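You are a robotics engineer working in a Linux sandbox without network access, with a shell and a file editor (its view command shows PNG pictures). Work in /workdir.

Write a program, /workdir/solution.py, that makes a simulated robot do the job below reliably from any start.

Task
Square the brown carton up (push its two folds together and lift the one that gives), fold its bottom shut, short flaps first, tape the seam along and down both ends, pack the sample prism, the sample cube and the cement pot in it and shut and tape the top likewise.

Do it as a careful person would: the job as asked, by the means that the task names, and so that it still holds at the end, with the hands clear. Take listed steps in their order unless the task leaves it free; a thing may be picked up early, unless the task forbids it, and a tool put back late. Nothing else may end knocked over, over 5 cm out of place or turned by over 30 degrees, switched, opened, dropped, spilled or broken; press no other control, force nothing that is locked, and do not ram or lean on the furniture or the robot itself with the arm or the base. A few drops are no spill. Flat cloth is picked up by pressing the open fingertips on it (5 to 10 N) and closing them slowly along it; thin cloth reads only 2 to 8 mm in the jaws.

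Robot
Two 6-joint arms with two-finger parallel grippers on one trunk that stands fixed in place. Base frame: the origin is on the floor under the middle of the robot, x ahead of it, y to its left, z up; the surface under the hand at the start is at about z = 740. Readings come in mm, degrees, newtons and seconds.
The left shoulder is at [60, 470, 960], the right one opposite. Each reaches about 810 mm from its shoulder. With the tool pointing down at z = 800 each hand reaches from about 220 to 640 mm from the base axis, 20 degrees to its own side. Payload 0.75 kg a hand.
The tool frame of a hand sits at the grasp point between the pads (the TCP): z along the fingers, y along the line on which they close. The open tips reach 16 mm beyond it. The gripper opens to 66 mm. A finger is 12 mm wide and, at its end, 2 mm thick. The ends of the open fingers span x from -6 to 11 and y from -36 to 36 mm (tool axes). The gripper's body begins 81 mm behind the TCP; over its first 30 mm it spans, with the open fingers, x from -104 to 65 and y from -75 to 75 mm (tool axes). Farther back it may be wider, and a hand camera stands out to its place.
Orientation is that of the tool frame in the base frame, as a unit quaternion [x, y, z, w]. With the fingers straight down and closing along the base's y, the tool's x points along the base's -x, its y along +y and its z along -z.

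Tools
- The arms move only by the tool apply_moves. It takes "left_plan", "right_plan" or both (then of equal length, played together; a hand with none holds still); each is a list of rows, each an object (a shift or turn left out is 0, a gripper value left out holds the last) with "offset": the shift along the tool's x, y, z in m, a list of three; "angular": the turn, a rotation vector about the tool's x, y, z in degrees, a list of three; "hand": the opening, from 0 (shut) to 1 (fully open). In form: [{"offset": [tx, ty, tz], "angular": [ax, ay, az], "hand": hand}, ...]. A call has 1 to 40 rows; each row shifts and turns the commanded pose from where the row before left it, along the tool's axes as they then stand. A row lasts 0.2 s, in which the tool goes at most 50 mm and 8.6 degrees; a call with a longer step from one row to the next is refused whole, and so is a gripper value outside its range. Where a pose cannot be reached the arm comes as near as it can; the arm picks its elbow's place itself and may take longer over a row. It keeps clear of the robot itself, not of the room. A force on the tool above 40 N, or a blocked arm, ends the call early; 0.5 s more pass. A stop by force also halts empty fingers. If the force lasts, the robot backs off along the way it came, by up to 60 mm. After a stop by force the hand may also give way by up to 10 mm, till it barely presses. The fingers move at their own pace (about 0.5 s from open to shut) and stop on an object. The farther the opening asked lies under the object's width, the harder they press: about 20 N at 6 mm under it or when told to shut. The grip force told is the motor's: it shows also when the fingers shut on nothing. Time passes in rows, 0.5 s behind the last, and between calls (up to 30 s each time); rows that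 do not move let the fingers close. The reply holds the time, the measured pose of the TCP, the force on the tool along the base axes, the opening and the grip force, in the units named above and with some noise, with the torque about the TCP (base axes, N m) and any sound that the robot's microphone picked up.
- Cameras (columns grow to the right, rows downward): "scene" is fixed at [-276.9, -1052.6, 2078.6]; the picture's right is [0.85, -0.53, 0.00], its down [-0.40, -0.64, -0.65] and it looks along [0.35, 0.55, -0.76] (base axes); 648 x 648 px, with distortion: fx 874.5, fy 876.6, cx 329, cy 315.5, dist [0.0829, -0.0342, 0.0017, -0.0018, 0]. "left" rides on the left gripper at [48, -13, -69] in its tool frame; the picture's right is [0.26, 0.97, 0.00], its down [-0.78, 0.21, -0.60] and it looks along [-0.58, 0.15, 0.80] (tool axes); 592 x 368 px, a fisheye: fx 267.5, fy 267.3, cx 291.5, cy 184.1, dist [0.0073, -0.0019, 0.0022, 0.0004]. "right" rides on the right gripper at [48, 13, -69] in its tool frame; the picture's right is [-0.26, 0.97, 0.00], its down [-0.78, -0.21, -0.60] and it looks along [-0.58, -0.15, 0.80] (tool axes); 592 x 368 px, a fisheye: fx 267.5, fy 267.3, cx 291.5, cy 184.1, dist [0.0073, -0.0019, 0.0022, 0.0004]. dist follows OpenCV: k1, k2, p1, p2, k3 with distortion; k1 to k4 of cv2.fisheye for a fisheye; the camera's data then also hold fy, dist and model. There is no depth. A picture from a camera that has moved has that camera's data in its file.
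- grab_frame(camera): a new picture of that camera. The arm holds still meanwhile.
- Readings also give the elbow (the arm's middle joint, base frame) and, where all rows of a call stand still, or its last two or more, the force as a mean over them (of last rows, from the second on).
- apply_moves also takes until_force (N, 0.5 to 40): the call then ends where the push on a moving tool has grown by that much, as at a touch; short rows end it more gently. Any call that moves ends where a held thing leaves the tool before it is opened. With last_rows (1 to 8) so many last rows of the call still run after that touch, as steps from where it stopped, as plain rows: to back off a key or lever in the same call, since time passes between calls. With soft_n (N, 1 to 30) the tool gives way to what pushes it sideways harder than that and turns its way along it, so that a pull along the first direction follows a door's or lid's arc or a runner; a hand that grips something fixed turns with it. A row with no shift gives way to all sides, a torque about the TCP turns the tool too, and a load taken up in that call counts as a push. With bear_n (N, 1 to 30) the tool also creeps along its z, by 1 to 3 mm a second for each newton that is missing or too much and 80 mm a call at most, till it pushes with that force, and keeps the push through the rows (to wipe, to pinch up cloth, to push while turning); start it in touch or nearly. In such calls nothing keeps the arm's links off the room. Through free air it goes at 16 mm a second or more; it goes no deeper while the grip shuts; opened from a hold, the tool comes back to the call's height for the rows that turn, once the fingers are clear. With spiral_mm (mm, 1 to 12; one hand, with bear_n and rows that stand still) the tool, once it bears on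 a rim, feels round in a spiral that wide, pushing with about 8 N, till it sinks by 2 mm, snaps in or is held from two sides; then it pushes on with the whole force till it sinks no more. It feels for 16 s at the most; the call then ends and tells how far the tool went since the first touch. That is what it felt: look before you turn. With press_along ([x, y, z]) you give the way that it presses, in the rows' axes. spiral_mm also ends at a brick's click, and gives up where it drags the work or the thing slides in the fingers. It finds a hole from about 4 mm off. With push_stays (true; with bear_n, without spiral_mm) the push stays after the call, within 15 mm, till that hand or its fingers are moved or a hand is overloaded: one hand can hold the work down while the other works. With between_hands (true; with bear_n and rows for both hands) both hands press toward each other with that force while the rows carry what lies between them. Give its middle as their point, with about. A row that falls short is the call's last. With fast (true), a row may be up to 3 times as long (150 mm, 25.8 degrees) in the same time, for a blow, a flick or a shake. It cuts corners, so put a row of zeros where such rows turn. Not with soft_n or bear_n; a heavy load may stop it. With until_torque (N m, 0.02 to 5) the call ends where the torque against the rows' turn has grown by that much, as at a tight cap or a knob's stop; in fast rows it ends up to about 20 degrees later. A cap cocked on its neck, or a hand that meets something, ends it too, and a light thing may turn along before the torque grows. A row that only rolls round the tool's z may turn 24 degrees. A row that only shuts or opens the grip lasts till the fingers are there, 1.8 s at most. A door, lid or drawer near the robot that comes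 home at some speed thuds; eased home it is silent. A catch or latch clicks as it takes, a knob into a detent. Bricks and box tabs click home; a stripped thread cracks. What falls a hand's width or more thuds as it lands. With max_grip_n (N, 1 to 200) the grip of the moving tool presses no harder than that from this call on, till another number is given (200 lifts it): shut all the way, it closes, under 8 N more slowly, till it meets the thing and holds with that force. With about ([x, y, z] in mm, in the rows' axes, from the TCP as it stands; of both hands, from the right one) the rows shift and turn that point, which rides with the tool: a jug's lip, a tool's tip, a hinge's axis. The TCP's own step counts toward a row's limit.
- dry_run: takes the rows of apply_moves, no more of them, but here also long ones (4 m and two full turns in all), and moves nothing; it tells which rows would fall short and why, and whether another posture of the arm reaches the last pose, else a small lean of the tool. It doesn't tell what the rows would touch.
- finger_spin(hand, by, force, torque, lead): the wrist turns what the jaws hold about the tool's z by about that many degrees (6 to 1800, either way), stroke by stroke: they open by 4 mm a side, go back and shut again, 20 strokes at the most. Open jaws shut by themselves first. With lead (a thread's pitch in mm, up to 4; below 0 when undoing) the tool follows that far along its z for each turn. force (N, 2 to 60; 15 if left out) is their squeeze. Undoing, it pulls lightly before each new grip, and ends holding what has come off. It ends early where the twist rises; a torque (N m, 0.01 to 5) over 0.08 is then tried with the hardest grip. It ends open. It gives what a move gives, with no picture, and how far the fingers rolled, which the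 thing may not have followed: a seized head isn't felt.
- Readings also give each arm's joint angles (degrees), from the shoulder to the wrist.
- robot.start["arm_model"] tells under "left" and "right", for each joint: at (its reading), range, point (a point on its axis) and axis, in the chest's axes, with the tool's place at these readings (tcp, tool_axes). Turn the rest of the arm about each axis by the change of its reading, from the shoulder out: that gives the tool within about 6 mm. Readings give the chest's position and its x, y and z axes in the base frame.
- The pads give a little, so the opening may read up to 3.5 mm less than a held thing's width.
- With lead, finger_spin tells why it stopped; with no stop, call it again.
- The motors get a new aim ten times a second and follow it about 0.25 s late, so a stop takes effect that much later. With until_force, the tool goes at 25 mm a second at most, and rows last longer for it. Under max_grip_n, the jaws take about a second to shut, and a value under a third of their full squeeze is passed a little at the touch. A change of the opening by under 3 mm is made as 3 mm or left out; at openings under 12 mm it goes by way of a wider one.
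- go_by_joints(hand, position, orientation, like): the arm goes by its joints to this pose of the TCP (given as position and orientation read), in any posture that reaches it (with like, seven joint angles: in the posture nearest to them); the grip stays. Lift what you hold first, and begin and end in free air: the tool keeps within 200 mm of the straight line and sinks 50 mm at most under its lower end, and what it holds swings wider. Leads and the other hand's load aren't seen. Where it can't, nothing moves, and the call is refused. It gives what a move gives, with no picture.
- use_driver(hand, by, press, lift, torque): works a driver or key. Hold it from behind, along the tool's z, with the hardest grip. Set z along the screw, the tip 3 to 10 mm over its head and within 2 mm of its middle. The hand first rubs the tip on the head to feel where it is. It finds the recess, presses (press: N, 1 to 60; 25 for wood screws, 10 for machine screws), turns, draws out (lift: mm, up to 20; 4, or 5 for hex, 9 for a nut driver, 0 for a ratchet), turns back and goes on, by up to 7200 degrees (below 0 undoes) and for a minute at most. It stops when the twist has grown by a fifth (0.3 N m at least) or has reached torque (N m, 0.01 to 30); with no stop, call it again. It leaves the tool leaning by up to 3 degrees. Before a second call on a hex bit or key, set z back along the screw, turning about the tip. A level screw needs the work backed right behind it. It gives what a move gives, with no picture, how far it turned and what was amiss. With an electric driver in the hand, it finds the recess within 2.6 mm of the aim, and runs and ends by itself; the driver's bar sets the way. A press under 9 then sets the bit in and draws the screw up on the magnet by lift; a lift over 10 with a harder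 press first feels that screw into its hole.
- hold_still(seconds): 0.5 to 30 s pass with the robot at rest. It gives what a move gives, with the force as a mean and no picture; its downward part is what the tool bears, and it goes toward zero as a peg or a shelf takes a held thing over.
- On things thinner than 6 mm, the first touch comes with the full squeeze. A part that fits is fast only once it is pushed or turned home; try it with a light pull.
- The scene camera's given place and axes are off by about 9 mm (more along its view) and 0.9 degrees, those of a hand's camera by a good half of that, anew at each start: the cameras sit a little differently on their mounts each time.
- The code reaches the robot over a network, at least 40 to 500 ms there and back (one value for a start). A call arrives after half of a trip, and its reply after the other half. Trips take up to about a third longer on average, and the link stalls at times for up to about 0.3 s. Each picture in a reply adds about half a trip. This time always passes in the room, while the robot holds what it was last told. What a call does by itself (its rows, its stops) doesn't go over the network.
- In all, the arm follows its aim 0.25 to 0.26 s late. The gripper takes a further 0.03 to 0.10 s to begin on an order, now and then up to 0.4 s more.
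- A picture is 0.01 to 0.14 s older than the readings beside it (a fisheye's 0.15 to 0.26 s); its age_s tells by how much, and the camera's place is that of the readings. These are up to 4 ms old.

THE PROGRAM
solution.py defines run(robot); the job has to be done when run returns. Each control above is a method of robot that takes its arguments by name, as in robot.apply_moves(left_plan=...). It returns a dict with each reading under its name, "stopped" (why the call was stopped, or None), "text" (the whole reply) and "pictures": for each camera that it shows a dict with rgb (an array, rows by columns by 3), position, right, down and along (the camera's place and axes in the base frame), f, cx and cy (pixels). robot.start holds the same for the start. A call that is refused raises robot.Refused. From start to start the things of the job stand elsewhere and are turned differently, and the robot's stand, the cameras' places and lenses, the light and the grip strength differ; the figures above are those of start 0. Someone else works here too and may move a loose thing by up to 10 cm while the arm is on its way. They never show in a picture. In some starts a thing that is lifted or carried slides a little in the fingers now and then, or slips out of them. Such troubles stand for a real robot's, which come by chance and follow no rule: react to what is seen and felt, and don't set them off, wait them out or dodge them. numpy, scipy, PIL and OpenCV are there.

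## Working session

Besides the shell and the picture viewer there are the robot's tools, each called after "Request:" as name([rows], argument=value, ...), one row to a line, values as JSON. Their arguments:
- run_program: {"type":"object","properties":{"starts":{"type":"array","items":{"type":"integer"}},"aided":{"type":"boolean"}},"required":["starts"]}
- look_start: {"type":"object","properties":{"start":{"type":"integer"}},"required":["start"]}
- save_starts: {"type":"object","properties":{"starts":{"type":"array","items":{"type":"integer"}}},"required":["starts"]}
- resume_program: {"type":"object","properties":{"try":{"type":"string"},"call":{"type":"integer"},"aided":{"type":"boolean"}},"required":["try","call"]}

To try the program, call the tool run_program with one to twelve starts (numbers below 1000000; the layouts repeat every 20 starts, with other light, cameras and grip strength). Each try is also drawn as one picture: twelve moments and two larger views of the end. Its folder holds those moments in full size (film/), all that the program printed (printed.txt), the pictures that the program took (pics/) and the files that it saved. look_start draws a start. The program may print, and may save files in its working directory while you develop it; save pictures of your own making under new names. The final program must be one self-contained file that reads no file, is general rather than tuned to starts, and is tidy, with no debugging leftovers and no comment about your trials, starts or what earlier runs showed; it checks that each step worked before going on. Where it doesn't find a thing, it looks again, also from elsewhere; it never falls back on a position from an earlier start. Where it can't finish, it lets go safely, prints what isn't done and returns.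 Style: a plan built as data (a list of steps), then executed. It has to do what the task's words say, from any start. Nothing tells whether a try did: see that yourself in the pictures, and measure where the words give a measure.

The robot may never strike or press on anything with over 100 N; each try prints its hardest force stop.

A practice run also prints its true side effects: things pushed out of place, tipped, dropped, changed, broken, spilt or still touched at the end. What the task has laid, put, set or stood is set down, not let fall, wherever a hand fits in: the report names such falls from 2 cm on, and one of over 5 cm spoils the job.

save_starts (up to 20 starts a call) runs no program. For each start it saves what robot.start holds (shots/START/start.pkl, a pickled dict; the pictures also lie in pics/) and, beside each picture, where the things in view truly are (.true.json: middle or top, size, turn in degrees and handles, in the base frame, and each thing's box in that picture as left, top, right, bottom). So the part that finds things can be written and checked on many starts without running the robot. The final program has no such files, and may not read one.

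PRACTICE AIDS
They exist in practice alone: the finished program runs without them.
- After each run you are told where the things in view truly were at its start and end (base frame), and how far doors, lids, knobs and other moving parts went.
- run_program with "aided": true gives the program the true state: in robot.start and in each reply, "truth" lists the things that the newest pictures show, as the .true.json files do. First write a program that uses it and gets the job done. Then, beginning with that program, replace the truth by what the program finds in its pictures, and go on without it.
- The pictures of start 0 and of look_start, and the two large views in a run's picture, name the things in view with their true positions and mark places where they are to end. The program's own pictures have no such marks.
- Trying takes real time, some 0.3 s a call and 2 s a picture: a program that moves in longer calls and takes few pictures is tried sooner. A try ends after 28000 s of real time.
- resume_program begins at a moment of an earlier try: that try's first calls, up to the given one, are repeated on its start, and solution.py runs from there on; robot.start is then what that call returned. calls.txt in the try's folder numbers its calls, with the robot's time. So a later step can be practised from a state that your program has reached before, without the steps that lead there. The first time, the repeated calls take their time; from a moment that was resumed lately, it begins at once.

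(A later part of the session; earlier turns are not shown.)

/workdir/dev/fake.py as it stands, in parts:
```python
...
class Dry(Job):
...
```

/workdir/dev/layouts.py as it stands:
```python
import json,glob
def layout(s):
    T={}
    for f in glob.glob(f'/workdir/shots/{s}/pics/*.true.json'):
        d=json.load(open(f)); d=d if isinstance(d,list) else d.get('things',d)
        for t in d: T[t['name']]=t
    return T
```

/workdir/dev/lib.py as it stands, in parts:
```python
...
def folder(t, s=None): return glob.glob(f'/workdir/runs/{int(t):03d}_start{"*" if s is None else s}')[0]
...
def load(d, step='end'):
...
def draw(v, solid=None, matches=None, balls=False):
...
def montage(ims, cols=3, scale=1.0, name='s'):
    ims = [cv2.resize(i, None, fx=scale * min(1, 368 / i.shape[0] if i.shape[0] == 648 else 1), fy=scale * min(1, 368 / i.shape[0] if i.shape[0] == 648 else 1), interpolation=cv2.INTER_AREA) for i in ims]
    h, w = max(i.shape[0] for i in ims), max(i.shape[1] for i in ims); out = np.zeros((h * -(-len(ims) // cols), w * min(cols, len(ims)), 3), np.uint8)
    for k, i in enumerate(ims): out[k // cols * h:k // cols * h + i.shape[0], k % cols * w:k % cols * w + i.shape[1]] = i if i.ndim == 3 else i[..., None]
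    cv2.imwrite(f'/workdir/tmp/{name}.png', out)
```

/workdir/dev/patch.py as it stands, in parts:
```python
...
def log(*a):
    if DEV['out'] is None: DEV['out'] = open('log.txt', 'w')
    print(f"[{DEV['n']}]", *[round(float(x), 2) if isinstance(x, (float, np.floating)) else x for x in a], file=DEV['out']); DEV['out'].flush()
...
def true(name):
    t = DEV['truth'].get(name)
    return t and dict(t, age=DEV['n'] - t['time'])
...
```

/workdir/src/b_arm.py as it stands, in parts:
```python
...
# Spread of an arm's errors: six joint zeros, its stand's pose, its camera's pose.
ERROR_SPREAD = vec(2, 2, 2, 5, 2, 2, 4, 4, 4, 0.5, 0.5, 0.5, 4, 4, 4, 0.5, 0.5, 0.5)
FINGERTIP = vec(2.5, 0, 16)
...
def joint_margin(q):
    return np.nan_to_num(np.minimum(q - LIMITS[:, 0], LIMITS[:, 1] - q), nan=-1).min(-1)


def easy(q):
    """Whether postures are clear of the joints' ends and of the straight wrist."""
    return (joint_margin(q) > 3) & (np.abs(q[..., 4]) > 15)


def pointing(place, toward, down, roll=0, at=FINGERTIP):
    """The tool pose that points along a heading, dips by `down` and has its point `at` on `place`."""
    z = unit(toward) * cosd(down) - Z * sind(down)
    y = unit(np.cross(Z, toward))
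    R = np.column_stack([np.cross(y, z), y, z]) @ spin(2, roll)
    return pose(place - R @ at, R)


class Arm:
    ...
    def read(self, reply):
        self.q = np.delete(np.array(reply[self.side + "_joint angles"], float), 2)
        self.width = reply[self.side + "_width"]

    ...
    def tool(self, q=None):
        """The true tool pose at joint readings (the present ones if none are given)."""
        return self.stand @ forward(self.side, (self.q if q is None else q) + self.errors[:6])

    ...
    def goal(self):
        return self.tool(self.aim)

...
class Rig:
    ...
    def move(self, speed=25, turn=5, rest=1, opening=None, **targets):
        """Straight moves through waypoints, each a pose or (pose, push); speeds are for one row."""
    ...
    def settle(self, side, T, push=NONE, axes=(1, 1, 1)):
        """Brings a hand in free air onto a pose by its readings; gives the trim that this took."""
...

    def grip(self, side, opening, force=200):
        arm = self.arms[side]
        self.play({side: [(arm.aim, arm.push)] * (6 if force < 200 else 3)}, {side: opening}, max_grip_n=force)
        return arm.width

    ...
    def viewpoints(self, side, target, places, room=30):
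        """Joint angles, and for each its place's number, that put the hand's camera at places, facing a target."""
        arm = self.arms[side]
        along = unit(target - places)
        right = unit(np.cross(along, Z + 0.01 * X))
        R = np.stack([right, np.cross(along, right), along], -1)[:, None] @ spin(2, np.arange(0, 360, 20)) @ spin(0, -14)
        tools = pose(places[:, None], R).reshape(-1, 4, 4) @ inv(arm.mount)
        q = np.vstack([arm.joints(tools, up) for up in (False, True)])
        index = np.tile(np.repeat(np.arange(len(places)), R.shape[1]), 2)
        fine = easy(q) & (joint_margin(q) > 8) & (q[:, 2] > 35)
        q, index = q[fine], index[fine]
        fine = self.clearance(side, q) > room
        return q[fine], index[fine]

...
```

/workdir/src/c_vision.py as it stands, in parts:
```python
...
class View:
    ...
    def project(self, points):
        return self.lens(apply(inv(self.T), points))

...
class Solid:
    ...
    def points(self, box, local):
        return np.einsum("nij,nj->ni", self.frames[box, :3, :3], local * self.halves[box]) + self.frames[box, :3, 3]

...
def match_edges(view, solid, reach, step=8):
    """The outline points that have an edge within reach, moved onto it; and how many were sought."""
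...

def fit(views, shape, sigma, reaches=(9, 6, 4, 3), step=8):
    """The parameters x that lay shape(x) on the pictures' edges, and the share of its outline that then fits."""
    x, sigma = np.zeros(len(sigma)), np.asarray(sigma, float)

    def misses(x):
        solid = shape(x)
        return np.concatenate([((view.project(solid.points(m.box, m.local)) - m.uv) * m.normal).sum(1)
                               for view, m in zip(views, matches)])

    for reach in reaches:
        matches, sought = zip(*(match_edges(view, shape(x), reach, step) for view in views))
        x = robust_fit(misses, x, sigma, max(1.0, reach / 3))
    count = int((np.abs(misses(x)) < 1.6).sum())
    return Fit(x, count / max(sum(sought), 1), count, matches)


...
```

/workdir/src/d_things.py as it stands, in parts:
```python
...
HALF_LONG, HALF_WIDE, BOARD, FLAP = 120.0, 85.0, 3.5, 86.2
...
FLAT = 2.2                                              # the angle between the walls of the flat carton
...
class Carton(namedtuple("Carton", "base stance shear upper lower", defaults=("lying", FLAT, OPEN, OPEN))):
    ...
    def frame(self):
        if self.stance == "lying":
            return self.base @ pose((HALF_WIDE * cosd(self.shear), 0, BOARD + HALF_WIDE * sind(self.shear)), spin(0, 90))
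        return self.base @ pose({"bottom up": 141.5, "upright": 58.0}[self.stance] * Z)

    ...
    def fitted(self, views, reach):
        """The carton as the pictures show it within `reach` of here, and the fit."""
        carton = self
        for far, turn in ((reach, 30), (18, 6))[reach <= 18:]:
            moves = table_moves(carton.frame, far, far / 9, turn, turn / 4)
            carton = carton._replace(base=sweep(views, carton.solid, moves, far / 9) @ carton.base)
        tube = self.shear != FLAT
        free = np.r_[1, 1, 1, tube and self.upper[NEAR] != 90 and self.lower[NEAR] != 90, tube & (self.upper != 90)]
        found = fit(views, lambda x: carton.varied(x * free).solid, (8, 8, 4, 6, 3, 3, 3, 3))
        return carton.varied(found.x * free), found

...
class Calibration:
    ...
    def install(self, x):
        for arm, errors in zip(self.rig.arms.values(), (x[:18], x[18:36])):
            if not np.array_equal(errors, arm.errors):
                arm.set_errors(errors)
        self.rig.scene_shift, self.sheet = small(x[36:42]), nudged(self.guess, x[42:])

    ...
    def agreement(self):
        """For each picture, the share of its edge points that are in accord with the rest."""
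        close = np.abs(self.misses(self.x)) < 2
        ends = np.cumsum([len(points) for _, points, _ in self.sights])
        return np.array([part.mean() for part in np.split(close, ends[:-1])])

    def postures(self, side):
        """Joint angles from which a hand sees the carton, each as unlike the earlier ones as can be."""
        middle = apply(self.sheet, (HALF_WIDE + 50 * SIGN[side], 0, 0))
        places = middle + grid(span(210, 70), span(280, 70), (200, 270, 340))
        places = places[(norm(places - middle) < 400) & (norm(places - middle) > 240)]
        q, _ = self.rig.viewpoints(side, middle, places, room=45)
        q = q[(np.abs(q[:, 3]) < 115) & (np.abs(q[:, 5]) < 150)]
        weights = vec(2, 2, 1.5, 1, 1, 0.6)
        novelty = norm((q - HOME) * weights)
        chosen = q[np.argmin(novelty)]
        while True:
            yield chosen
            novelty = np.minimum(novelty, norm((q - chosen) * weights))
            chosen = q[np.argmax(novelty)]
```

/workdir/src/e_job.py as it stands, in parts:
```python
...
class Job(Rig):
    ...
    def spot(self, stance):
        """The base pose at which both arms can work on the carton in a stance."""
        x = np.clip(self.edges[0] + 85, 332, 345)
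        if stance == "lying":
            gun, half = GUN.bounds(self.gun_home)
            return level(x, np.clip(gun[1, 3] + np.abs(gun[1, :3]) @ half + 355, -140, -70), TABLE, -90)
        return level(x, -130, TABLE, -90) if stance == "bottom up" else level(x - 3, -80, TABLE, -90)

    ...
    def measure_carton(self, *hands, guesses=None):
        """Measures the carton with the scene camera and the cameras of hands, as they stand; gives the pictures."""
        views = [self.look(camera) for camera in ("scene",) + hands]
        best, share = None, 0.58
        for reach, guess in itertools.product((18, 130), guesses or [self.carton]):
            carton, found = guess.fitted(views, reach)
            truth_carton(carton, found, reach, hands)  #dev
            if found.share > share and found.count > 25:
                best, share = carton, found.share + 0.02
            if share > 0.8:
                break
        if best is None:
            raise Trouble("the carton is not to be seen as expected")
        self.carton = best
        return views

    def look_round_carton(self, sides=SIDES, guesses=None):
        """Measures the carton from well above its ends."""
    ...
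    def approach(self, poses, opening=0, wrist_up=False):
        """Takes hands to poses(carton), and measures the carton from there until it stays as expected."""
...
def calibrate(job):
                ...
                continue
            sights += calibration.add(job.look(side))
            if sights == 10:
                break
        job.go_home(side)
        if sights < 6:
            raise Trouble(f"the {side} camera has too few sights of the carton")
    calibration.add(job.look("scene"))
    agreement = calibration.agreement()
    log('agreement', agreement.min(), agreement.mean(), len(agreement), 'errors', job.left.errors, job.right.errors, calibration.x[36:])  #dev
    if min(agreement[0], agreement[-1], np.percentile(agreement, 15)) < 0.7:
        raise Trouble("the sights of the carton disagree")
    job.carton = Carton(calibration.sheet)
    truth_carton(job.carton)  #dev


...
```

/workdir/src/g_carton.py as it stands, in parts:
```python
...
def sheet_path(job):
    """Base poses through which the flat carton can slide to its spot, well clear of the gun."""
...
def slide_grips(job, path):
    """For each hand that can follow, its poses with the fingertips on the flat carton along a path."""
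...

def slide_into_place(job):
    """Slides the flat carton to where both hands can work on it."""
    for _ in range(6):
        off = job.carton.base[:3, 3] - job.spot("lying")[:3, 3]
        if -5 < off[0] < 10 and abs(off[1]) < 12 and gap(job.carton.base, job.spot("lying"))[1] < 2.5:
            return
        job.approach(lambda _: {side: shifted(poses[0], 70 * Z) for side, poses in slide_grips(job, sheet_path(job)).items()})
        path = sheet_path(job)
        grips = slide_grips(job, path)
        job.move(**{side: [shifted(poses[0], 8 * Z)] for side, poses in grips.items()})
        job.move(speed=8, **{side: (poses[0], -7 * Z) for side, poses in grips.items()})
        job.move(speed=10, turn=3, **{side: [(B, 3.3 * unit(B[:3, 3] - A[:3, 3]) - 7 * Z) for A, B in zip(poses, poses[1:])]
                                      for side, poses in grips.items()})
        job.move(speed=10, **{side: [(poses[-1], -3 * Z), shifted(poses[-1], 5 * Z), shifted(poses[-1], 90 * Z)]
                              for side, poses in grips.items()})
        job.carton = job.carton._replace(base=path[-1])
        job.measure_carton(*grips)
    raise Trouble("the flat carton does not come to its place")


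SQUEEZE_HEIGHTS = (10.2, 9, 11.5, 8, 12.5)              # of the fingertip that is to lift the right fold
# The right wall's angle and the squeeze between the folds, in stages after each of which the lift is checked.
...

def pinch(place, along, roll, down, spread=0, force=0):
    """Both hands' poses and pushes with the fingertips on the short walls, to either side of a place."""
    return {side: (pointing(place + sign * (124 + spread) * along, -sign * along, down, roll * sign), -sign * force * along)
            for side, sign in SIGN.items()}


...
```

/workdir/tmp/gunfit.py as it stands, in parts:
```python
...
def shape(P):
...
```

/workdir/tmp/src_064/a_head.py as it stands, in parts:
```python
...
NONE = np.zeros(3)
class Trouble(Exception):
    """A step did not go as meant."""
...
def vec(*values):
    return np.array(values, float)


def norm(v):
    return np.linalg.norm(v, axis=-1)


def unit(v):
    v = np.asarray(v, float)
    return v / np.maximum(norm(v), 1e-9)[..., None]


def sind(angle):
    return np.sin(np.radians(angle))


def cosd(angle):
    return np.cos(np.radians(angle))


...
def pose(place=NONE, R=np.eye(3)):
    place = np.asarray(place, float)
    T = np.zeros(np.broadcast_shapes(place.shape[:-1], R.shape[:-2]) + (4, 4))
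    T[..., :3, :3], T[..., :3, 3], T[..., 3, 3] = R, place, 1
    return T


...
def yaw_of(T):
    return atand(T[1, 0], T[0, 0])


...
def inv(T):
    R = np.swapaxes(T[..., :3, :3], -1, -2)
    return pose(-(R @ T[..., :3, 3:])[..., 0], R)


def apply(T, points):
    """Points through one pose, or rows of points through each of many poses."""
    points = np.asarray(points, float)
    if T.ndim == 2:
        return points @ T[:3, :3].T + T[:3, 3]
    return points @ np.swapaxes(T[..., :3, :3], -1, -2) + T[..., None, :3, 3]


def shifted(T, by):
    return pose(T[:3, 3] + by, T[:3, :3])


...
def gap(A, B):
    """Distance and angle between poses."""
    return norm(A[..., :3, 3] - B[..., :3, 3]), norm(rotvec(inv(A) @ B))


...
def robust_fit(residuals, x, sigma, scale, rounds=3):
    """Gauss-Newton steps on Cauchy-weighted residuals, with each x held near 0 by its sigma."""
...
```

```bash
cd /workdir; cat > /tmp/e.py <<'EOF'
import sys; sys.path.insert(0, 'dev'); from sub import sub
# calibration
sub('b_arm.py', "ERROR_SPREAD = vec(2, 2, 2, 5, 2, 2, 4, 4, 4, 0.5, 0.5, 0.5, 4, 4, 4, 0.5, 0.5, 0.5)", "ERROR_SPREAD = vec(2, 2, 2, 5, 2, 2, 4, 4, 4, 0.5, 0.5, 0.5, 6, 4, 6, 0.5, 0.5, 0.5)")
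sub('b_arm.py', "fine = easy(q) & (joint_margin(q) > 8) & (q[:, 2] > 35)", "fine = easy(q) & (joint_margin(q) > 8) & (q[:, 1] > -62) & (q[:, 2] > 35) & (q[:, 2] < 148)")
sub('d_things.py', '''    def postures(self, side):''', '''    def weed(self):
        """Leaves out the pictures that disagree with the rest; gives for each picture whether it was kept."""
        kept = self.agreement() > 0.75
        self.sights = list(itertools.compress(self.sights, kept))
        self.x = robust_fit(self.misses, self.x, self.sigma, 1, 4) if kept.any() else self.x
        self.install(self.x)
        return kept

    def postures(self, side):''')
sub('e_job.py', '''    agreement = calibration.agreement()
    log('agreement', agreement.min(), agreement.mean(), len(agreement), 'errors', job.left.errors, job.right.errors, calibration.x[36:])  #dev
    if min(agreement[0], agreement[-1], np.percentile(agreement, 15)) < 0.7:
''', '''    agreement = calibration.agreement()  #dev
    kept = calibration.weed()
    log('agreement', agreement.min(), agreement.mean(), len(agreement), 'errors', job.left.errors, job.right.errors, calibration.x[36:])  #dev
    if not (kept[0] and kept[-1] and kept.mean() > 0.85):
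''')
sub('b_arm.py', '''    def grip(self, side, opening, force=200):''', '''    def feel(self, side, T, push=NONE):
        """Lowers a hand in small steps onto what it should meet at pose T; gives by how much higher it meets it."""
        arm, lags = self.arms[side], []
        for above in range(10, -11, -2):
            self.move(speed=12, rest=2, **{side: (shifted(T, above * Z), push)})
            lags.append(arm.tool()[2, 3] - arm.goal[2, 3])
            if lags[-1] - min(lags) > 3:
                break
        log('  feel', side, np.round(lags, 1), arm.tool()[2, 3] - T[2, 3])  #dev
        return arm.tool()[2, 3] - T[2, 3]

    def grip(self, side, opening, force=200):''')
# slide
sub('g_carton.py', '''        job.approach(lambda _: {side: shifted(poses[0], 70 * Z) for side, poses in slide_grips(job, sheet_path(job)).items()})
        path = sheet_path(job)
        grips = slide_grips(job, path)
        job.move(**{side: [shifted(poses[0], 8 * Z)] for side, poses in grips.items()})
        job.move(speed=8, **{side: (poses[0], -7 * Z) for side, poses in grips.items()})
''', '''        above = (65 + 170 * sind(job.carton.shear)) * Z
        job.approach(lambda _: {side: shifted(poses[0], above) for side, poses in slide_grips(job, sheet_path(job)).items()})
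        path = sheet_path(job)
        grips = slide_grips(job, path)
        job.move(**{side: [shifted(poses[0], 12 * Z)] for side, poses in grips.items()})
        grips = {side: pose((job.feel(side, poses[0]) - 1) * Z) @ poses for side, poses in grips.items()}
        job.move(speed=8, **{side: (poses[0], -7 * Z) for side, poses in grips.items()})
''')
sub('g_carton.py', '''shifted(poses[-1], 5 * Z), shifted(poses[-1], 90 * Z)]''', '''shifted(poses[-1], 5 * Z), shifted(poses[-1], above + 20 * Z)]''')
s = open('src/g_carton.py').read()
a, b = s.index('SQUEEZE_HEIGHTS ='), s.index('def pinch(')
s = s[:a] + '''SQUEEZE_HEIGHTS = (9.7, 11.2, 8.2, 12.5)                # over the table, of the fingertip that is to lift the right fold
# The right wall's angle and the squeeze between the folds, in stages after each of which the lift is checked.
RAISING = (((5, 15), (10, 14), (15, 12), (20, 10)), ((30, 8), (40, 6)), ((50, 5), (60, 4), (70, 3), (78, 3)))
ASTRIDE = 33.0                                          # the opening of the fingers that bend the walls


def at_left_fold(carton, u, z):
    return pointing(apply(carton.base, (u, 0, z)), carton.along, 50, roll=-90)


def at_right_fold(carton, u, z, down=70):
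    return pointing(apply(carton.base, (u, 0, z)), -carton.along, down, roll=90)


def on_arc(angle):
    """Where the right fold is, along and above the base, with the right wall raised by an angle."""
    return 122 + 170 * cosd(angle), 4.5 + 170 * sind(angle)


def astride(carton, angle, above=0.0, back=0.0):
    """The right hand with one finger on the right wall, raised by an angle, and the other on the top."""
    down = 62 + max(angle - 90, 0) / 5
    u, z = 120 + 170 * cosd(angle) + BOARD, 2 * BOARD + 170 * sind(angle) + above
    u -= ASTRIDE * (sind(down) / 2 + cosd(down) * cosd(angle) / sind(max(angle, down)) * min(1, cosd(down) / abs(cosd(angle) + 1e-9) if angle < down else 1))
    return at_right_fold(carton, u + back * cosd(down), z - ASTRIDE / 2 * cosd(down) + back * sind(down), down)


def come_to_folds(job):
    """Sets the left fingertips down at the left fold, and has the right hand wait over the right one."""
    def waiting(carton):
        return {"left": at_left_fold(carton, -150, 90), "right": astride(carton, carton.shear, back=100)}

    job.approach(waiting)
    job.move(left=at_left_fold(job.carton, -146, 14))
    job.settle("left", at_left_fold(job.carton, -134, 3))


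def raise_fold(job, height):
    """Pushes the two folds together, lifts the right one and lets it sink back; tells whether it came up."""
    carton = job.carton
    along, stop = carton.along, at_left_fold(carton, -122, 0)
    job.move(right=at_right_fold(carton, 312, 22))
    height += job.feel("right", at_right_fold(carton, 306, 0))
    trim = job.settle("right", at_right_fold(carton, 299, height), axes=(0, 0, 1))
    pusher = shifted(at_right_fold(carton, 292, height), trim)
    job.move(speed=8, rest=2, left=(at_left_fold(carton, -122, 1), 2 * along), right=(pusher, -2 * along))
    job.move(speed=8, left=(stop, 2 * along - 6 * Z))
    job.move(speed=8, rest=3, left=(stop, 15 * along - 6 * Z), right=(pusher, -15 * along))
    log('  squeeze', height, apply(inv(carton.base), job.left.tip), apply(inv(carton.base), job.right.tip))  #dev
    for stage in RAISING:
        left, right = [], []
        for angle, force in stage:
            u, z = on_arc(angle)
            line = unit((u + 120) * along + (z - 4) * Z)
            left.append((stop, force * (line @ along) * along - 6 * Z))
            right.append((at_right_fold(carton, u, z, 70 - angle / 10), -force * line))
        job.move(speed=8, left=left, right=right)
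        miss = norm(job.right.tip - job.left.tip) - norm(apply(right[-1][0], FINGERTIP) - apply(stop, FINGERTIP))
        log('  raised', angle, 'miss', miss, apply(inv(carton.base), job.left.tip), apply(inv(carton.base), job.right.tip), true('right wall')['now'])  #dev
        if not -12 < miss < 10:
            break
    sinking = [at_right_fold(carton, *on_arc(lower), 70 - lower / 10) for lower in range(angle - 10, 20, -10)]
    job.move(speed=10, left=at_left_fold(carton, -126, 4), right=sinking + [at_right_fold(carton, 325, min(z, 70))])
    job.move(left=at_left_fold(carton, -150, 90), right=at_right_fold(carton, 325, 160))


def bend_walls(job):
    """Leads the raised fold on, far beyond square, so that the walls spring back to about square."""
    carton, along = job.carton, job.carton.along
    job.grip("right", ASTRIDE / 66)
    job.move(speed=8, left=[at_left_fold(carton, -122, 1), (at_left_fold(carton, -122, 0), 2 * along - 6 * Z)],
             right=[astride(carton, carton.shear, 3, back) for back in (25, 3)])
    job.move(speed=8, right=[(astride(carton, angle, 2), -3 * along) for angle in np.linspace(carton.shear, 86, 8)])
    trim = job.feel("right", astride(carton, 86), -3 * along)
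    log('  astride', apply(inv(carton.base), job.right.tip), true('right wall')['now'])  #dev
    if trim < -7:
        raise Trouble("the raised fold has slipped from the fingers")
    job.move(speed=8, right=(astride(carton, 87, trim), -3 * along - 10 * Z))
    job.move(speed=20, left=[at_left_fold(carton, u, z) for u, z in ((-140, 20), (-160, 100), (-260, 230))])
    job.move(speed=8, rest=3, right=[(astride(carton, angle, trim), -2 * along - force * Z)
                                     for angle, force in ((95, 9), (105, 6), (115, 4), (125, 3), (135, 3))])
    job.move(speed=8, right=[astride(carton, angle, trim + 2) for angle in range(125, 50, -10)] + [astride(carton, 60, 30, 50)])


def look_at_tube(job):
    """Measures the lying carton, however far it stands open."""
    job.look_round_carton(guesses=[job.carton] + [job.carton._replace(shear=shear) for shear in (FLAT, 12, 24, 36, 50, 64, 78)])


def square_up(job):
    """Opens the flat carton to a tube that stands about square by itself."""
    for height in SQUEEZE_HEIGHTS:
        if job.carton.shear > 10:
            break
        slide_into_place(job)
        come_to_folds(job)
        raise_fold(job, height)
        job.carton = job.carton._replace(shear=24)
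        look_at_tube(job)
    if job.carton.shear <= 10:
        raise Trouble("the right fold does not come up")
    if job.carton.shear < 62:
        slide_into_place(job, 25)
        come_to_folds(job)
        bend_walls(job)
        job.carton = job.carton._replace(shear=75)
        look_at_tube(job)
    if job.carton.shear < 62:
        raise Trouble("the carton has not stayed open")


''' + s[b:]
s = s.replace('''    u -= ASTRIDE * (sind(down) / 2 + cosd(down) * cosd(angle) / sind(max(angle, down)) * min(1, cosd(down) / abs(cosd(angle) + 1e-9) if angle < down else 1))
''', '''    u -= ASTRIDE * (sind(down) / 2 + cosd(down) * cosd(max(angle, down)) / sind(max(angle, down)))
''').replace('''lifts the right one and lets it sink back; tells whether it came up."""''', '''lifts the right one and lets it sink back as far as it will."""''')
s = s.replace('''def slide_into_place(job):''', '''def slide_into_place(job, slack=0):''').replace('''if -5 < off[0] < 10 and abs(off[1]) < 12 and gap(job.carton.base, job.spot("lying"))[1] < 2.5:''', '''if abs(off[0] - 2.5) < 7.5 + slack / 2 and abs(off[1]) < 12 + slack and gap(job.carton.base, job.spot("lying"))[1] < 2.5 + slack / 5:''')
open('src/g_carton.py', 'w').write(s)
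EOF
python3 /tmp/e.py; cat dev/fake.py | head -70; cat dev/fake_more.py
```

```text
"""Kinematic dry run on the true layouts: python3 dev/fake.py LAYOUTS [from step] [-v]"""
import sys
exec(open('/workdir/dev/lib.py').read()); exec(open('/workdir/dev/layouts.py').read())
VERBOSE[0] = '-v' in sys.argv
KNOWN = pickle.load(open('/workdir/dev/known.pkl', 'rb'))
class Dry(Job):
    worst = {}
    def call(self, control, **a):
        self.n += 1
        for s, arm in self.arms.items():
            for r in a.get(s + '_plan', []):
                if norm(vec(*r['offset'])) > .05 or norm(vec(*r['angular'])) > 8.6: print('   LONG ROW', self.step, r)
                if 'hand' in r: arm.width = max(66 * r['hand'], self.thick.get(s, 0) if r['hand'] == 0 else 0)
            arm.q = arm.aim.copy()
        if any(p in a for p in ('right_plan',)) and self.step.startswith('tape'): self.heard += ['rip', 'snap']
        return dict(stopped=None)
    def play(self, paths, openings=None, **o):
        for s, path in paths.items():
            q = np.array([p[0] for p in path]); c, r = self.arms[s].balls(q)
            d = {'platform': (box_distance(*PLATFORM, c) - r).min(), 'table': (box_distance(*TABLE_TOP, c[:, -13:-5]) - r[-13:-5]).min(), 'margin': joint_margin(q).min(), 'stretch': 604 - max(self.arms[s].stretch(self.arms[s].tool(x)) for x in q)}
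            for g in GOODS:
                if g.name in self.places and self.step not in ('make room',) and 'pack' not in self.step: d['goods'] = min(d.get('goods', 99), (box_distance(*g.solid.bounds(self.places[g.name]), c) - r).min())
            o_ = SIDES[s == 'left']; qo = np.array([paths[o_][min(i, len(paths[o_]) - 1)][0] for i in range(len(path))]) if o_ in paths else np.tile(self.arms[o_].aim, (len(q), 1))
            c2, r2 = self.arms[o_].balls(qo); d['other'] = (norm(c[:, :, None] - c2[:, None]) - r[:, None] - r2).min()
            for k, v in d.items():
                if v < {'margin': 4, 'stretch': 4}.get(k, 3): self.worst[self.step, s[0], k] = round(min(v, self.worst.get((self.step, s[0], k), 99)), 1)
        Job.play(self, paths, openings, **o)
    def look(self, camera): return None
    def measure_carton(self, *h, guesses=None): pass
    def find_goods(self, goods): pass
    def find_gun(self): self.gun = self.gun_home
def look_again(job, good, reach=0): job.thick['left'] = 2 * good.half[1] - 2; return 0
def truth_hold(*a): pass
exec(open('/workdir/dev/fake_more.py').read())
def dry(s):
    T = layout(s); job = Dry(NoRobot); job.n = 0; job.thick = {}; job.worst = {}
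    for a in job.arms.values(): a.q = HOME.copy(); a.let_be()
    P = lambda t: level(*t[0][:2], TABLE, t[1]); k = KNOWN[s]
    job.carton = Carton(P(k['brown carton'])); job.gun = job.gun_home = P(k['blue tape gun']); job.edges = k.get('edges', (230, 330))
    job.places = {g.name: P(k[g.name]) for g in GOODS}
    far = apply(job.carton.base, grid((-120, 290), (142,), (0,)))[:, 0].max()
    job.unknown = {"beyond": (pose((far + 300, -250, 870)), vec(300, 350, 140))}
    acts = []
    for f in ('pull_in', 'set_aside'):
        if not hasattr(globals()[f], 'orig'):
            def wrapf(f=f, o=globals()[f]):
                def w(job, good, *a): o(job, good, *a); job.acts.append(f"{f[:4]} {good.name.split()[1]} {np.round(job.places[good.name][:2, 3]).astype(int)}")
                w.orig = o; return w
            globals()[f] = wrapf()
    job.acts = acts
    for step in PLAN[2:]:
        job.step = step.name
        try: step.action(job, *step.arguments)
        except Trouble as t:
            print(s, 'TROUBLE in', step.name, t); 
            if VERBOSE[0]: traceback.print_exc()
            break
    print(s, job.n, 'calls', *acts * ('-a' in sys.argv), {' '.join(k): float(v) for k, v in job.worst.items()})
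for s in (range(20) if sys.argv[1] == 'all' else map(int, sys.argv[1].split(','))): dry(s)
class _F: share = 1; count = 99
def fit_on_table(views, solid, guess, reach=0): return guess, _F
def truth_gun(*a): pass
def truth_place(*a): pass
_take_gun = take_gun
def take_gun(job): job.thick['right'] = 19; _take_gun(job)
PLAN = [s._replace(action=take_gun) if s.action is _take_gun else s for s in PLAN]
def measure_gun(job, *c): pass
def truth_roller(job, w):
    c, r = job.right.balls(job.right.aim); c2, r2 = job.left.balls(job.left.aim); G = job.right.tool() @ job.holds['right'][1]
    log(w, 'pitch', round(atand(G[2, 0], -G[:3, 0] @ job.carton.along)), 'room', (norm(c[:, None] - c2) - r[:, None] - r2).min(), job.right.aim)
follow_gun = measure_gun
Carton.shows_raised = lambda *a: False
class _V:
    def sees(self, p): return np.ones(len(p), bool)
    def project(self, p): return p[:, :2]
    def sample(self, name, uv): return np.full(len(uv), 1.0 * (name == 'red'))
Dry.look = lambda self, *a, **k: _V()
def tape_seen(*a): pass
Dry.measure_carton = lambda self, *h, **k: [_V()] * 3
```

```bash
cd /workdir; cat > /tmp/e.py <<'EOF'
import sys; sys.path.insert(0, 'dev'); from sub import sub
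sub('g_carton.py', 'job.carton.shear > 10', 'job.carton.shear > 4.5')
sub('g_carton.py', 'job.carton.shear <= 10', 'job.carton.shear <= 4.5')
sub('c_vision.py', '''def fit(views, shape, sigma, reaches=(9, 6, 4, 3), step=8):
    """The parameters x that lay shape(x) on the pictures' edges, and the share of its outline that then fits."""
    x, sigma = np.zeros(len(sigma)), np.asarray(sigma, float)

    def misses(x):
        solid = shape(x)
        return np.concatenate([((view.project(solid.points(m.box, m.local)) - m.uv) * m.normal).sum(1)
                               for view, m in zip(views, matches)])

    for reach in reaches:
        matches, sought = zip(*(match_edges(view, shape(x), reach, step) for view in views))
''', '''def fit(views, shape, sigma, reaches=(9, 6, 4, 3), step=8, slack=0):
    """The parameters x that lay shape(x) on the pictures' edges, and the share of its outline that then fits.

    In close pictures, `slack` millimetres count as one pixel."""
    x, sigma = np.zeros(len(sigma)), np.asarray(sigma, float)
    centres = shape(x).frames[:, :3, 3]
    scales = [np.clip(slack * view.focal[0] / np.percentile(norm(centres - view.T[:3, 3]), 25), 1, 3) for view in views]

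    def misses(x):
        solid = shape(x)
        return np.concatenate([((view.project(solid.points(m.box, m.local)) - m.uv) * m.normal).sum(1) / scale
                               for view, m, scale in zip(views, matches, scales)])

    for reach in reaches:
        matches, sought = zip(*(match_edges(view, shape(x), round(reach * scale), step) for view, scale in zip(views, scales)))
''')
sub('d_things.py', "(8, 8, 4, 6, 3, 3, 3, 3))", "(8, 8, 4, 6, 3, 3, 3, 3), slack=SLACK[0])")
EOF
python3 /tmp/e.py; cat > /tmp/v.py <<'EOF'
SLACK=[0]
exec(open('/workdir/dev/lib.py').read())
def test(t, s, step, ns, guess=None):
    job, views = load(folder(t, s), step); c = guess(job.carton) if guess else job.carton
    for n in ns:
        i = [k for k, v in enumerate(views) if v.n == n][0]; j = max(k for k in range(i + 1) if views[k].camera == 'scene'); vs = views[j:i + 1]; out = f'{s} {n}'
        for SLACK[0] in (0, 1.2, 2):
            cc, f = c.fitted(vs, 18); out += f' | {cc.base[:2,3]} {yaw_of(cc.base):.1f} sh {cc.shear:.1f} {f.count} {f.share:.2f}'
        print(out, vs[0].truth['brown carton']['yaw'], vs[0].truth['right wall']['now'])
test(79, 0, 'turn upright', (534, 549, 555))
test(79, 0, 'stand', (274, 289, 295))
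test(79, 0, 'shut bottom', (307, 320))
test(79, 7, 'end', (247, 254))
test(79, 0, 'turn upright', (534, 549, 555), lambda c: c._replace(base=shifted(c.base, 45 * Y)))
test(79, 0, 'turn upright', (534, 549, 555), lambda c: c._replace(upper=vec(0,90,0,90)))
EOF
python3 /tmp/v.py
```

```text
0 534 | [ 332.8 -133.7] -88.0 sh 88.0 236 0.77 | [ 332.8  -133.71] -88.0 sh 88.0 236 0.77 | [ 332.83 -134.55] -88.2 sh 88.0 243 0.79 -88.0 87.9
0 549 | [ 336.31 -133.94] -90.0 sh 88.0 123 0.59 | [ 336.78 -134.62] -90.1 sh 88.0 131 0.64 | [ 337.69 -139.04] -88.2 sh 88.0 145 0.74 -88.0 87.9
0 555 | [ 336.79 -132.12] -90.5 sh 88.0 99 0.57 | [ 336.94 -132.21] -90.5 sh 88.0 96 0.55 | [ 336.9 -132.6] -90.4 sh 88.0 108 0.62 -88.0 87.9
0 274 | [ 331.44 -139.09] -91.0 sh 74.2 167 0.68 | [ 331.43 -139.09] -91.0 sh 74.2 166 0.67 | [ 330.8  -139.38] -91.0 sh 74.2 173 0.71 -91.0 76.1
0 289 | [ 332.91 -137.72] -91.4 sh 73.5 115 0.67 | [ 332.99 -137.87] -91.5 sh 73.6 119 0.69 | [ 333.79 -138.18] -91.5 sh 73.7 140 0.80 -91.0 76.1
0 295 | [ 334.11 -137.14] -90.8 sh 75.1 92 0.54 | [ 335.89 -137.13] -90.6 sh 75.0 110 0.62 | [ 335.43 -136.79] -90.5 sh 74.7 119 0.65 -91.0 76.1
0 307 | [ 335.47 -131.16] -88.1 sh 87.5 348 0.80 | [ 335.48 -131.18] -88.0 sh 87.5 348 0.81 | [ 335.78 -131.52] -88.1 sh 87.6 364 0.84 -88.0 87.8
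0 320 | [ 334.92 -132.44] -88.8 sh 87.9 143 0.70 | [ 335.03 -132.73] -88.8 sh 88.0 145 0.71 | [ 337.28 -133.64] -89.5 sh 89.3 175 0.83 -88.0 87.8
7 247 | [ 336.26 -144.16] -89.4 sh 76.3 72 0.19 | [ 336.26 -144.16] -89.4 sh 76.3 72 0.19 | [ 336.39 -144.37] -89.7 sh 70.1 112 0.30 -91.0 27.2
7 254 | [ 336.32 -143.98] -89.5 sh 77.9 110 0.35 | [ 336.31 -143.98] -89.5 sh 77.9 109 0.34 | [ 336.28 -143.64] -89.4 sh 77.8 111 0.35 -91.0 27.2
0 534 | [ 332.79 -133.66] -88.0 sh 88.0 236 0.77 | [ 332.82 -133.72] -88.0 sh 88.0 236 0.77 | [ 332.86 -134.43] -88.1 sh 88.0 245 0.80 -88.0 87.9
0 549 | [ 335.91 -133.57] -89.8 sh 88.0 123 0.59 | [ 336.46 -134.05] -90.1 sh 88.0 128 0.62 | [ 337.12 -136.15] -89.2 sh 88.0 139 0.66 -88.0 87.9
0 555 | [ 336.84 -132.13] -90.5 sh 88.0 96 0.55 | [ 336.93 -132.14] -90.5 sh 88.0 99 0.57 | [ 336.91 -132.51] -90.5 sh 88.0 108 0.62 -88.0 87.9
0 534 | [ 333.14 -134.95] -88.1 sh 89.0 128 0.35 | [ 333.15 -134.96] -88.1 sh 89.0 128 0.35 | [ 333.34 -135.44] -88.5 sh 88.8 151 0.40 -88.0 87.9
0 549 | [ 335.74 -138.  ] -90.7 sh 84.3 94 0.31 | [ 336.16 -138.15] -90.6 sh 84.5 99 0.33 | [ 336.24 -138.3 ] -90.6 sh 84.4 127 0.42 -88.0 87.9
0 555 | [ 337.11 -132.67] -90.6 sh 88.6 97 0.41 | [ 337.12 -132.95] -90.6 sh 88.5 99 0.42 | [ 337.02 -133.62] -90.4 sh 88.4 105 0.44 -88.0 87.9
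```

```bash
cd /workdir; cat > /tmp/v.py <<'EOF'
SLACK=[2]
exec(open('/workdir/dev/lib.py').read())
ims=[]
for step, n in (('stand', 274), ('turn upright', 534)):
    job, views = load(folder(79, 0), step)
    i = [k for k, v in enumerate(views) if v.n == n][0]; j = max(k for k in range(i + 1) if views[k].camera == 'scene'); vs = views[j:i + 1]
    c, f = job.carton.fitted(vs, 18)
    for v, m in zip(vs, f.matches):
        r = ((v.project(c.solid.points(m.box, m.local)) - m.uv) * m.normal).sum(1)
        print(n, v.camera, match_edges(v, c.solid, 3)[1], len(r), (np.abs(r) < 1.6).sum(), np.percentile(r, (10, 50, 90)))
        im = draw(v, c.solid, m); ctr = v.project(c.frame[:3, 3]).astype(int); h = 110 if v.camera == 'scene' else 184
        a = np.clip(ctr - h, 0, v.size.astype(int) - 2 * h); ims.append(cv2.resize(im[a[1]:a[1] + 2 * h, a[0]:a[0] + 2 * h], (440, 440), interpolation=cv2.INTER_CUBIC))
montage(ims, 3)
EOF
python3 /tmp/v.py
```

```text
274 scene 101 91 84 [-0.56  0.33  1.04]
274 left 90 55 50 [-1.08 -0.27  0.74]
274 right 55 53 33 [-3.69  0.02  0.56]
534 scene 110 98 61 [-0.42  0.86  3.49]
534 left 101 93 91 [-1.16 -0.39  0.47]
534 right 93 90 81 [-1.18 -0.15  1.44]
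```

View /workdir/tmp/s.png

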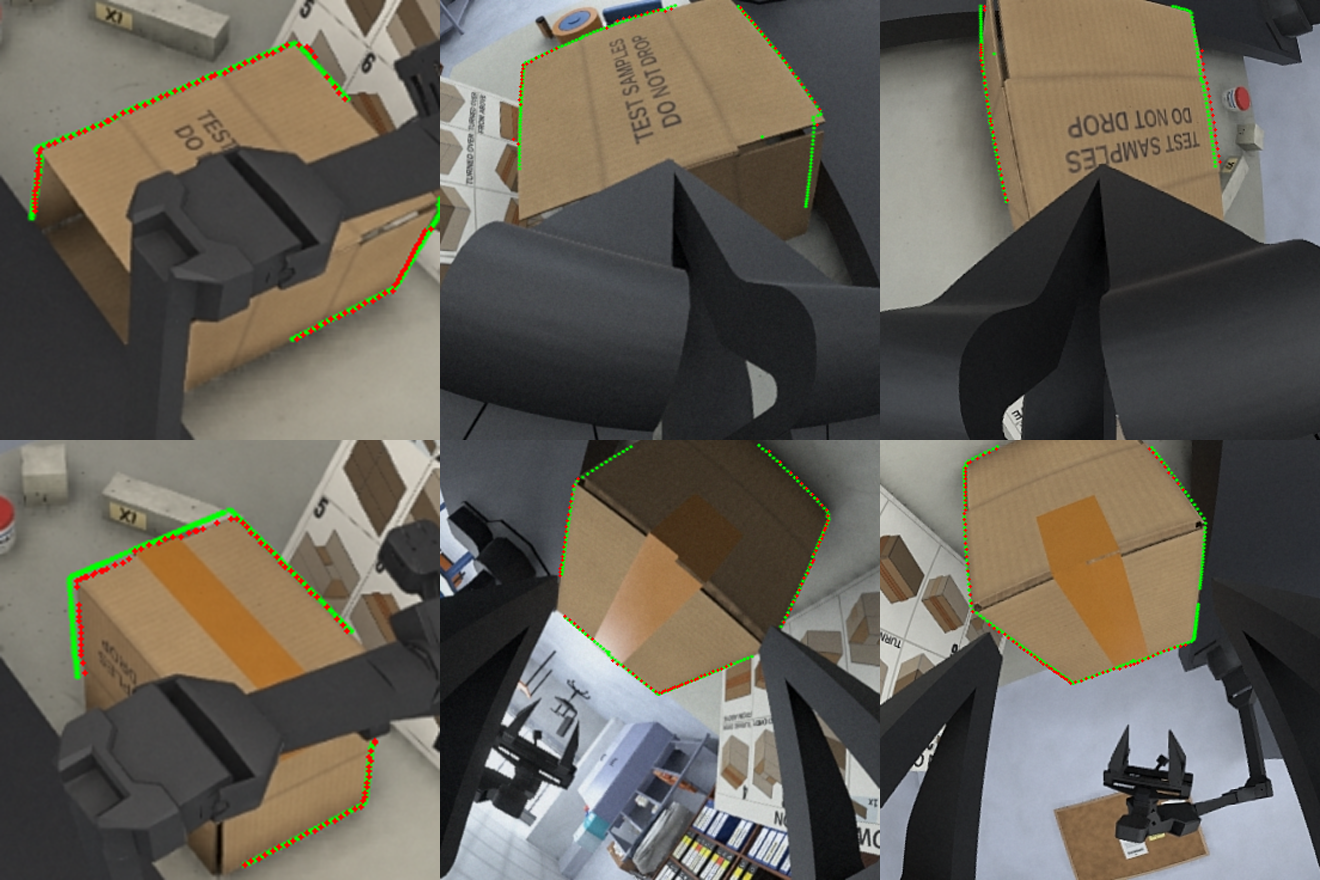

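```bash
cd /workdir; cat > /tmp/e.py <<'EOF'
import sys; sys.path.insert(0, 'dev'); from sub import sub
sub('d_things.py', "slack=SLACK[0]", "slack=2")
sub('e_job.py', '''            if found.share > share and found.count > 25:
                best, share = carton, found.share + 0.02
''', '''            expected = 0.1 * (not guesses and gap(carton.frame, guess.frame)[0] < 8)
            if found.share + expected > share and found.count > 25:
                best, share = carton, found.share + expected + 0.02
''')
EOF
python3 /tmp/e.py; cat >> dev/fake_more.py <<'EOF'
Dry.feel = lambda self, side, T, push=NONE: (self.move(**{side: (T, push)}), 0)[1]
EOF
python3 dev/fake.py 0,2,7,11 2>&1 | cut -c1-400; dev/build until "shut bottom"
```

```text
Traceback (most recent call last):
  File "/workdir/dev/fake.py", line 59, in <module>
    for s in (range(20) if sys.argv[1] == 'all' else map(int, sys.argv[1].split(','))): dry(s)
                                                                                        ~~~^^^
  File "/workdir/dev/fake.py", line 53, in dry
    try: step.action(job, *step.arguments)
         ~~~~~~~~~~~^^^^^^^^^^^^^^^^^^^^^^
  File "<string>", line 1725, in square_up
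  File "<string>", line 1687, in raise_fold
TypeError: 'NoneType' object is not subscriptable
```

```bash
cd /workdir; sed -i "s/true('right wall')\['now'\])  #dev/brief('right wall'))  #dev/" src/g_carton.py; python3 dev/fake.py 0,2,7,11 2>&1 | cut -c1-500; dev/build until "shut bottom"
```

```text
0 429 calls {'shut bottom l other': 0.8, 'shut bottom r other': 0.8, 'tape bottom r other': -7.0, 'tape bottom l other': -7.6, 'shut top l other': -2.7, 'shut top r other': -8.6, 'tape top r other': -4.0, 'tape top l platform': -4.4, 'tape top l other': -5.3}
2 437 calls {'make room l platform': 1.4, 'shut bottom l other': 0.8, 'shut bottom r other': 0.8, 'tape bottom r other': -7.0, 'tape bottom l other': -7.6, 'shut top l other': -2.7, 'shut top r other': -8.6, 'tape top r other': -4.0, 'tape top l platform': -4.4, 'tape top l other': -5.3}
7 427 calls {'shut bottom l other': 0.8, 'shut bottom r other': 0.8, 'tape bottom r other': -7.0, 'tape bottom l other': -7.6, 'shut top l other': -2.7, 'shut top r other': -8.6, 'tape top r other': -4.0, 'tape top l platform': -4.4, 'tape top l other': -5.3}
11 421 calls {'make room l margin': 3.3, 'shut bottom l other': 0.8, 'shut bottom r other': 0.8, 'tape bottom r other': -7.0, 'tape bottom l other': -7.6, 'shut top l other': -2.7, 'shut top r other': -8.6, 'tape top r other': -4.0, 'tape top l other': -5.3}
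```

Request:
run_program(starts=[2,7], aided=true)

```text
start 2: the program ran to its end; ended at 541 s after 328 calls; force stops 0; side effects: none; picture: runs/080_start2/film.png
truly, at the start (base frame, mm): brown carton middle [282.0, -102.0, 742.0], turned -107.0 degrees; sample prism middle [474.0, 245.0, 760.0], turned 47.0 degrees; brown carton inside top [234.0, -88.0, 828.0], turned -107.0 degrees; sample cube middle [303.0, 107.0, 765.0], turned -111.0 degrees; cement pot middle [248.0, 230.0, 763.0], turned 139.0 degrees; brown carton left top flap middle [383.0, -95.0, 749.0], turned to 0.0 degrees (shut 90.0, open 0.0); brown carton left wall middle [292.0, -68.0, 749.0], turned to 2.0 degrees (shut 90.0, open 0.0); brown carton front top flap middle [376.0, -130.0, 742.0], turned to 0.0 degrees (shut 90.0, open 0.0); brown carton left bottom flap middle [201.0, -41.0, 749.0], turned to 0.0 degrees (shut 90.0, open 0.0); brown carton front bottom flap middle [187.0, -74.0, 742.0], turned to 0.0 degrees (shut 90.0, open 0.0); brown carton back top flap middle [328.0, -293.0, 752.0], turned to 0.0 degrees (shut 90.0, open 0.0); brown carton back wall middle [233.0, -265.0, 752.0], turned to 178.0 degrees (shut 90.0, open 0.0); brown carton right top flap middle [314.0, -325.0, 745.0], turned to -0.0 degrees (shut 90.0, open 0.0); brown carton right wall middle [223.0, -299.0, 745.0], turned to 2.0 degrees (shut 90.0, open 0.0); brown carton back bottom flap middle [139.0, -237.0, 752.0], turned to 0.0 degrees (shut 90.0, open 0.0); leaflet middle [683.0, -131.0, 873.0], turned -82.0 degrees
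truly, at the end (base frame, mm): brown carton middle [340.0, -70.0, 742.0], turned -90.0 degrees; sample prism middle [474.0, 245.0, 760.0], turned 47.0 degrees; sample cube middle [349.0, 280.0, 765.0], turned -125.0 degrees; cement pot middle [248.0, 230.0, 763.0], turned 139.0 degrees; brown carton back wall middle [341.0, -157.0, 891.0], turned to 121.0 degrees (shut 90.0, open 0.0); brown carton back top flap middle [440.0, -157.0, 891.0], turned to 0.0 degrees (shut 90.0, open 0.0); brown carton back bottom flap middle [242.0, -158.0, 891.0], turned to 0.0 degrees (shut 90.0, open 0.0); brown carton right wall middle [341.0, -235.0, 816.0], turned to 59.0 degrees (shut 90.0, open 0.0); brown carton left wall middle [340.0, 8.0, 818.0], turned to 59.0 degrees (shut 90.0, open 0.0); brown carton right top flap middle [436.0, -234.0, 815.0], turned to -0.0 degrees (shut 90.0, open 0.0); brown carton right bottom flap middle [246.0, -236.0, 815.0], turned to -0.0 degrees (shut 90.0, open 0.0); brown carton left top flap middle [435.0, 9.0, 818.0], turned to 0.0 degrees (shut 90.0, open 0.0); brown carton left bottom flap middle [245.0, 7.0, 818.0], turned to 0.0 degrees (shut 90.0, open 0.0); brown carton front bottom flap middle [241.0, -70.0, 742.0], turned to 0.5 degrees (shut 90.0, open 0.0); blue tape gun middle [359.0, -544.0, 769.0], turned 38.0 degrees; leaflet middle [683.0, -131.0, 873.0], turned -82.0 degrees
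truly, parts that move: brown carton left top flap turns from 90 (shut) to 0 (open) degrees: 0 at the start, 0 to 0 on the way, 0 at the end; brown carton left wall turns from 90 (shut) to 0 (open) degrees: 2 at the start, 2 to 132.9 on the way, 59 at the end; brown carton front top flap turns from 90 (shut) to 0 (open) degrees: 0 at the start, 0 to 0.1 on the way, 0.1 at the end; brown carton left bottom flap turns from 90 (shut) to 0 (open) degrees: 0 at the start, 0 to 0 on the way, 0 at the end; brown carton front bottom flap turns from 90 (shut) to 0 (open) degrees: 0 at the start, 0 to 0.5 on the way, 0.5 at the end; brown carton back top flap turns from 90 (shut) to 0 (open) degrees: 0 at the start, 0 to 0 on the way, 0 at the end; brown carton back wall turns from 90 (shut) to 0 (open) degrees: 178 at the start, 47.1 to 178 on the way, 121 at the end; brown carton right top flap turns from 90 (shut) to 0 (open) degrees: -0 at the start, -0 to -0 on the way, -0 at the end
Traceback (most recent call last):
  File "solution.py", line 2214, in run
    try: _run(robot)
         ~~~~^^^^^^^
  File "solution.py", line 2153, in run
    step.action(job, *step.arguments)
    ~~~~~~~~~~~^^^^^^^^^^^^^^^^^^^^^^
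  File "solution.py", line 1737, in square_up
    raise Trouble("the carton has not stayed open")
<run_path>.Trouble: the carton has not stayed open

start 7: the program ran to its end; ended at 509 s after 296 calls; force stops 0; side effects: none; picture: runs/080_start7/film.png
truly, at the start (base frame, mm): brown carton middle [307.0, -143.0, 742.0], turned -81.0 degrees; sample prism middle [466.0, 32.0, 760.0], turned -65.0 degrees; brown carton inside top [258.0, -151.0, 828.0], turned -81.0 degrees; sample cube middle [611.0, 36.0, 765.0], turned -141.0 degrees; cement pot middle [461.0, 192.0, 763.0], turned -106.0 degrees; brown carton left top flap middle [395.0, -93.0, 749.0], turned to 0.0 degrees (shut 90.0, open 0.0); brown carton left wall middle [301.0, -108.0, 749.0], turned to 2.0 degrees (shut 90.0, open 0.0); brown carton left bottom flap middle [208.0, -124.0, 749.0], turned to 0.0 degrees (shut 90.0, open 0.0); brown carton front bottom flap middle [209.0, -159.0, 742.0], turned to 0.0 degrees (shut 90.0, open 0.0); brown carton front top flap middle [404.0, -127.0, 742.0], turned to 0.0 degrees (shut 90.0, open 0.0); brown carton back wall middle [334.0, -311.0, 752.0], turned to 178.0 degrees (shut 90.0, open 0.0); brown carton back bottom flap middle [236.0, -327.0, 752.0], turned to 0.0 degrees (shut 90.0, open 0.0); brown carton back top flap middle [432.0, -295.0, 752.0], turned to 0.0 degrees (shut 90.0, open 0.0)
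truly, at the end (base frame, mm): brown carton middle [327.0, -134.0, 742.0], turned -91.0 degrees; sample prism middle [312.0, 250.0, 760.0], turned 5.0 degrees; sample cube middle [522.0, 108.0, 765.0], turned -140.0 degrees; cement pot middle [461.0, 192.0, 763.0], turned -106.0 degrees; brown carton back wall middle [326.0, -228.0, 887.0], turned to 123.7 degrees (shut 90.0, open 0.0); brown carton back top flap middle [425.0, -229.0, 887.0], turned to 0.0 degrees (shut 90.0, open 0.0); brown carton back bottom flap middle [227.0, -227.0, 887.0], turned to 0.0 degrees (shut 90.0, open 0.0); brown carton right wall middle [325.0, -303.0, 813.0], turned to 56.3 degrees (shut 90.0, open 0.0); brown carton left wall middle [327.0, -59.0, 815.0], turned to 56.3 degrees (shut 90.0, open 0.0); brown carton right top flap middle [420.0, -303.0, 813.0], turned to -0.0 degrees (shut 90.0, open 0.0); brown carton left top flap middle [422.0, -60.0, 815.0], turned to 0.0 degrees (shut 90.0, open 0.0); brown carton left bottom flap middle [232.0, -59.0, 815.0], turned to 0.0 degrees (shut 90.0, open 0.0); brown carton right bottom flap middle [230.0, -302.0, 813.0], turned to -0.0 degrees (shut 90.0, open 0.0); brown carton front top flap middle [426.0, -135.0, 742.0], turned to 0.1 degrees (shut 90.0, open 0.0); brown carton front bottom flap middle [228.0, -133.0, 742.0], turned to 0.7 degrees (shut 90.0, open 0.0); leaflet middle [726.0, -328.0, 873.0], turned -102.0 degrees
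truly, parts that move: brown carton left top flap turns from 90 (shut) to 0 (open) degrees: 0 at the start, 0 to 0 on the way, 0 at the end; brown carton left wall turns from 90 (shut) to 0 (open) degrees: 2 at the start, 2 to 133.5 on the way, 56.3 at the end; brown carton left bottom flap turns from 90 (shut) to 0 (open) degrees: 0 at the start, 0 to 0 on the way, 0 at the end; brown carton front bottom flap turns from 90 (shut) to 0 (open) degrees: 0 at the start, 0 to 0.7 on the way, 0.7 at the end; brown carton front top flap turns from 90 (shut) to 0 (open) degrees: 0 at the start, 0 to 0.1 on the way, 0.1 at the end; brown carton back wall turns from 90 (shut) to 0 (open) degrees: 178 at the start, 46.5 to 178 on the way, 123.7 at the end; brown carton back bottom flap turns from 90 (shut) to 0 (open) degrees: 0 at the start, 0 to 0 on the way, 0 at the end; brown carton back top flap turns from 90 (shut) to 0 (open) degrees: 0 at the start, 0 to 0 on the way, 0 at the end
Traceback (most recent call last):
  File "solution.py", line 2214, in run
    try: _run(robot)
         ~~~~^^^^^^^
  File "solution.py", line 2153, in run
    step.action(job, *step.arguments)
    ~~~~~~~~~~~^^^^^^^^^^^^^^^^^^^^^^
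  File "solution.py", line 1737, in square_up
    raise Trouble("the carton has not stayed open")
<run_path>.Trouble: the carton has not stayed open
```

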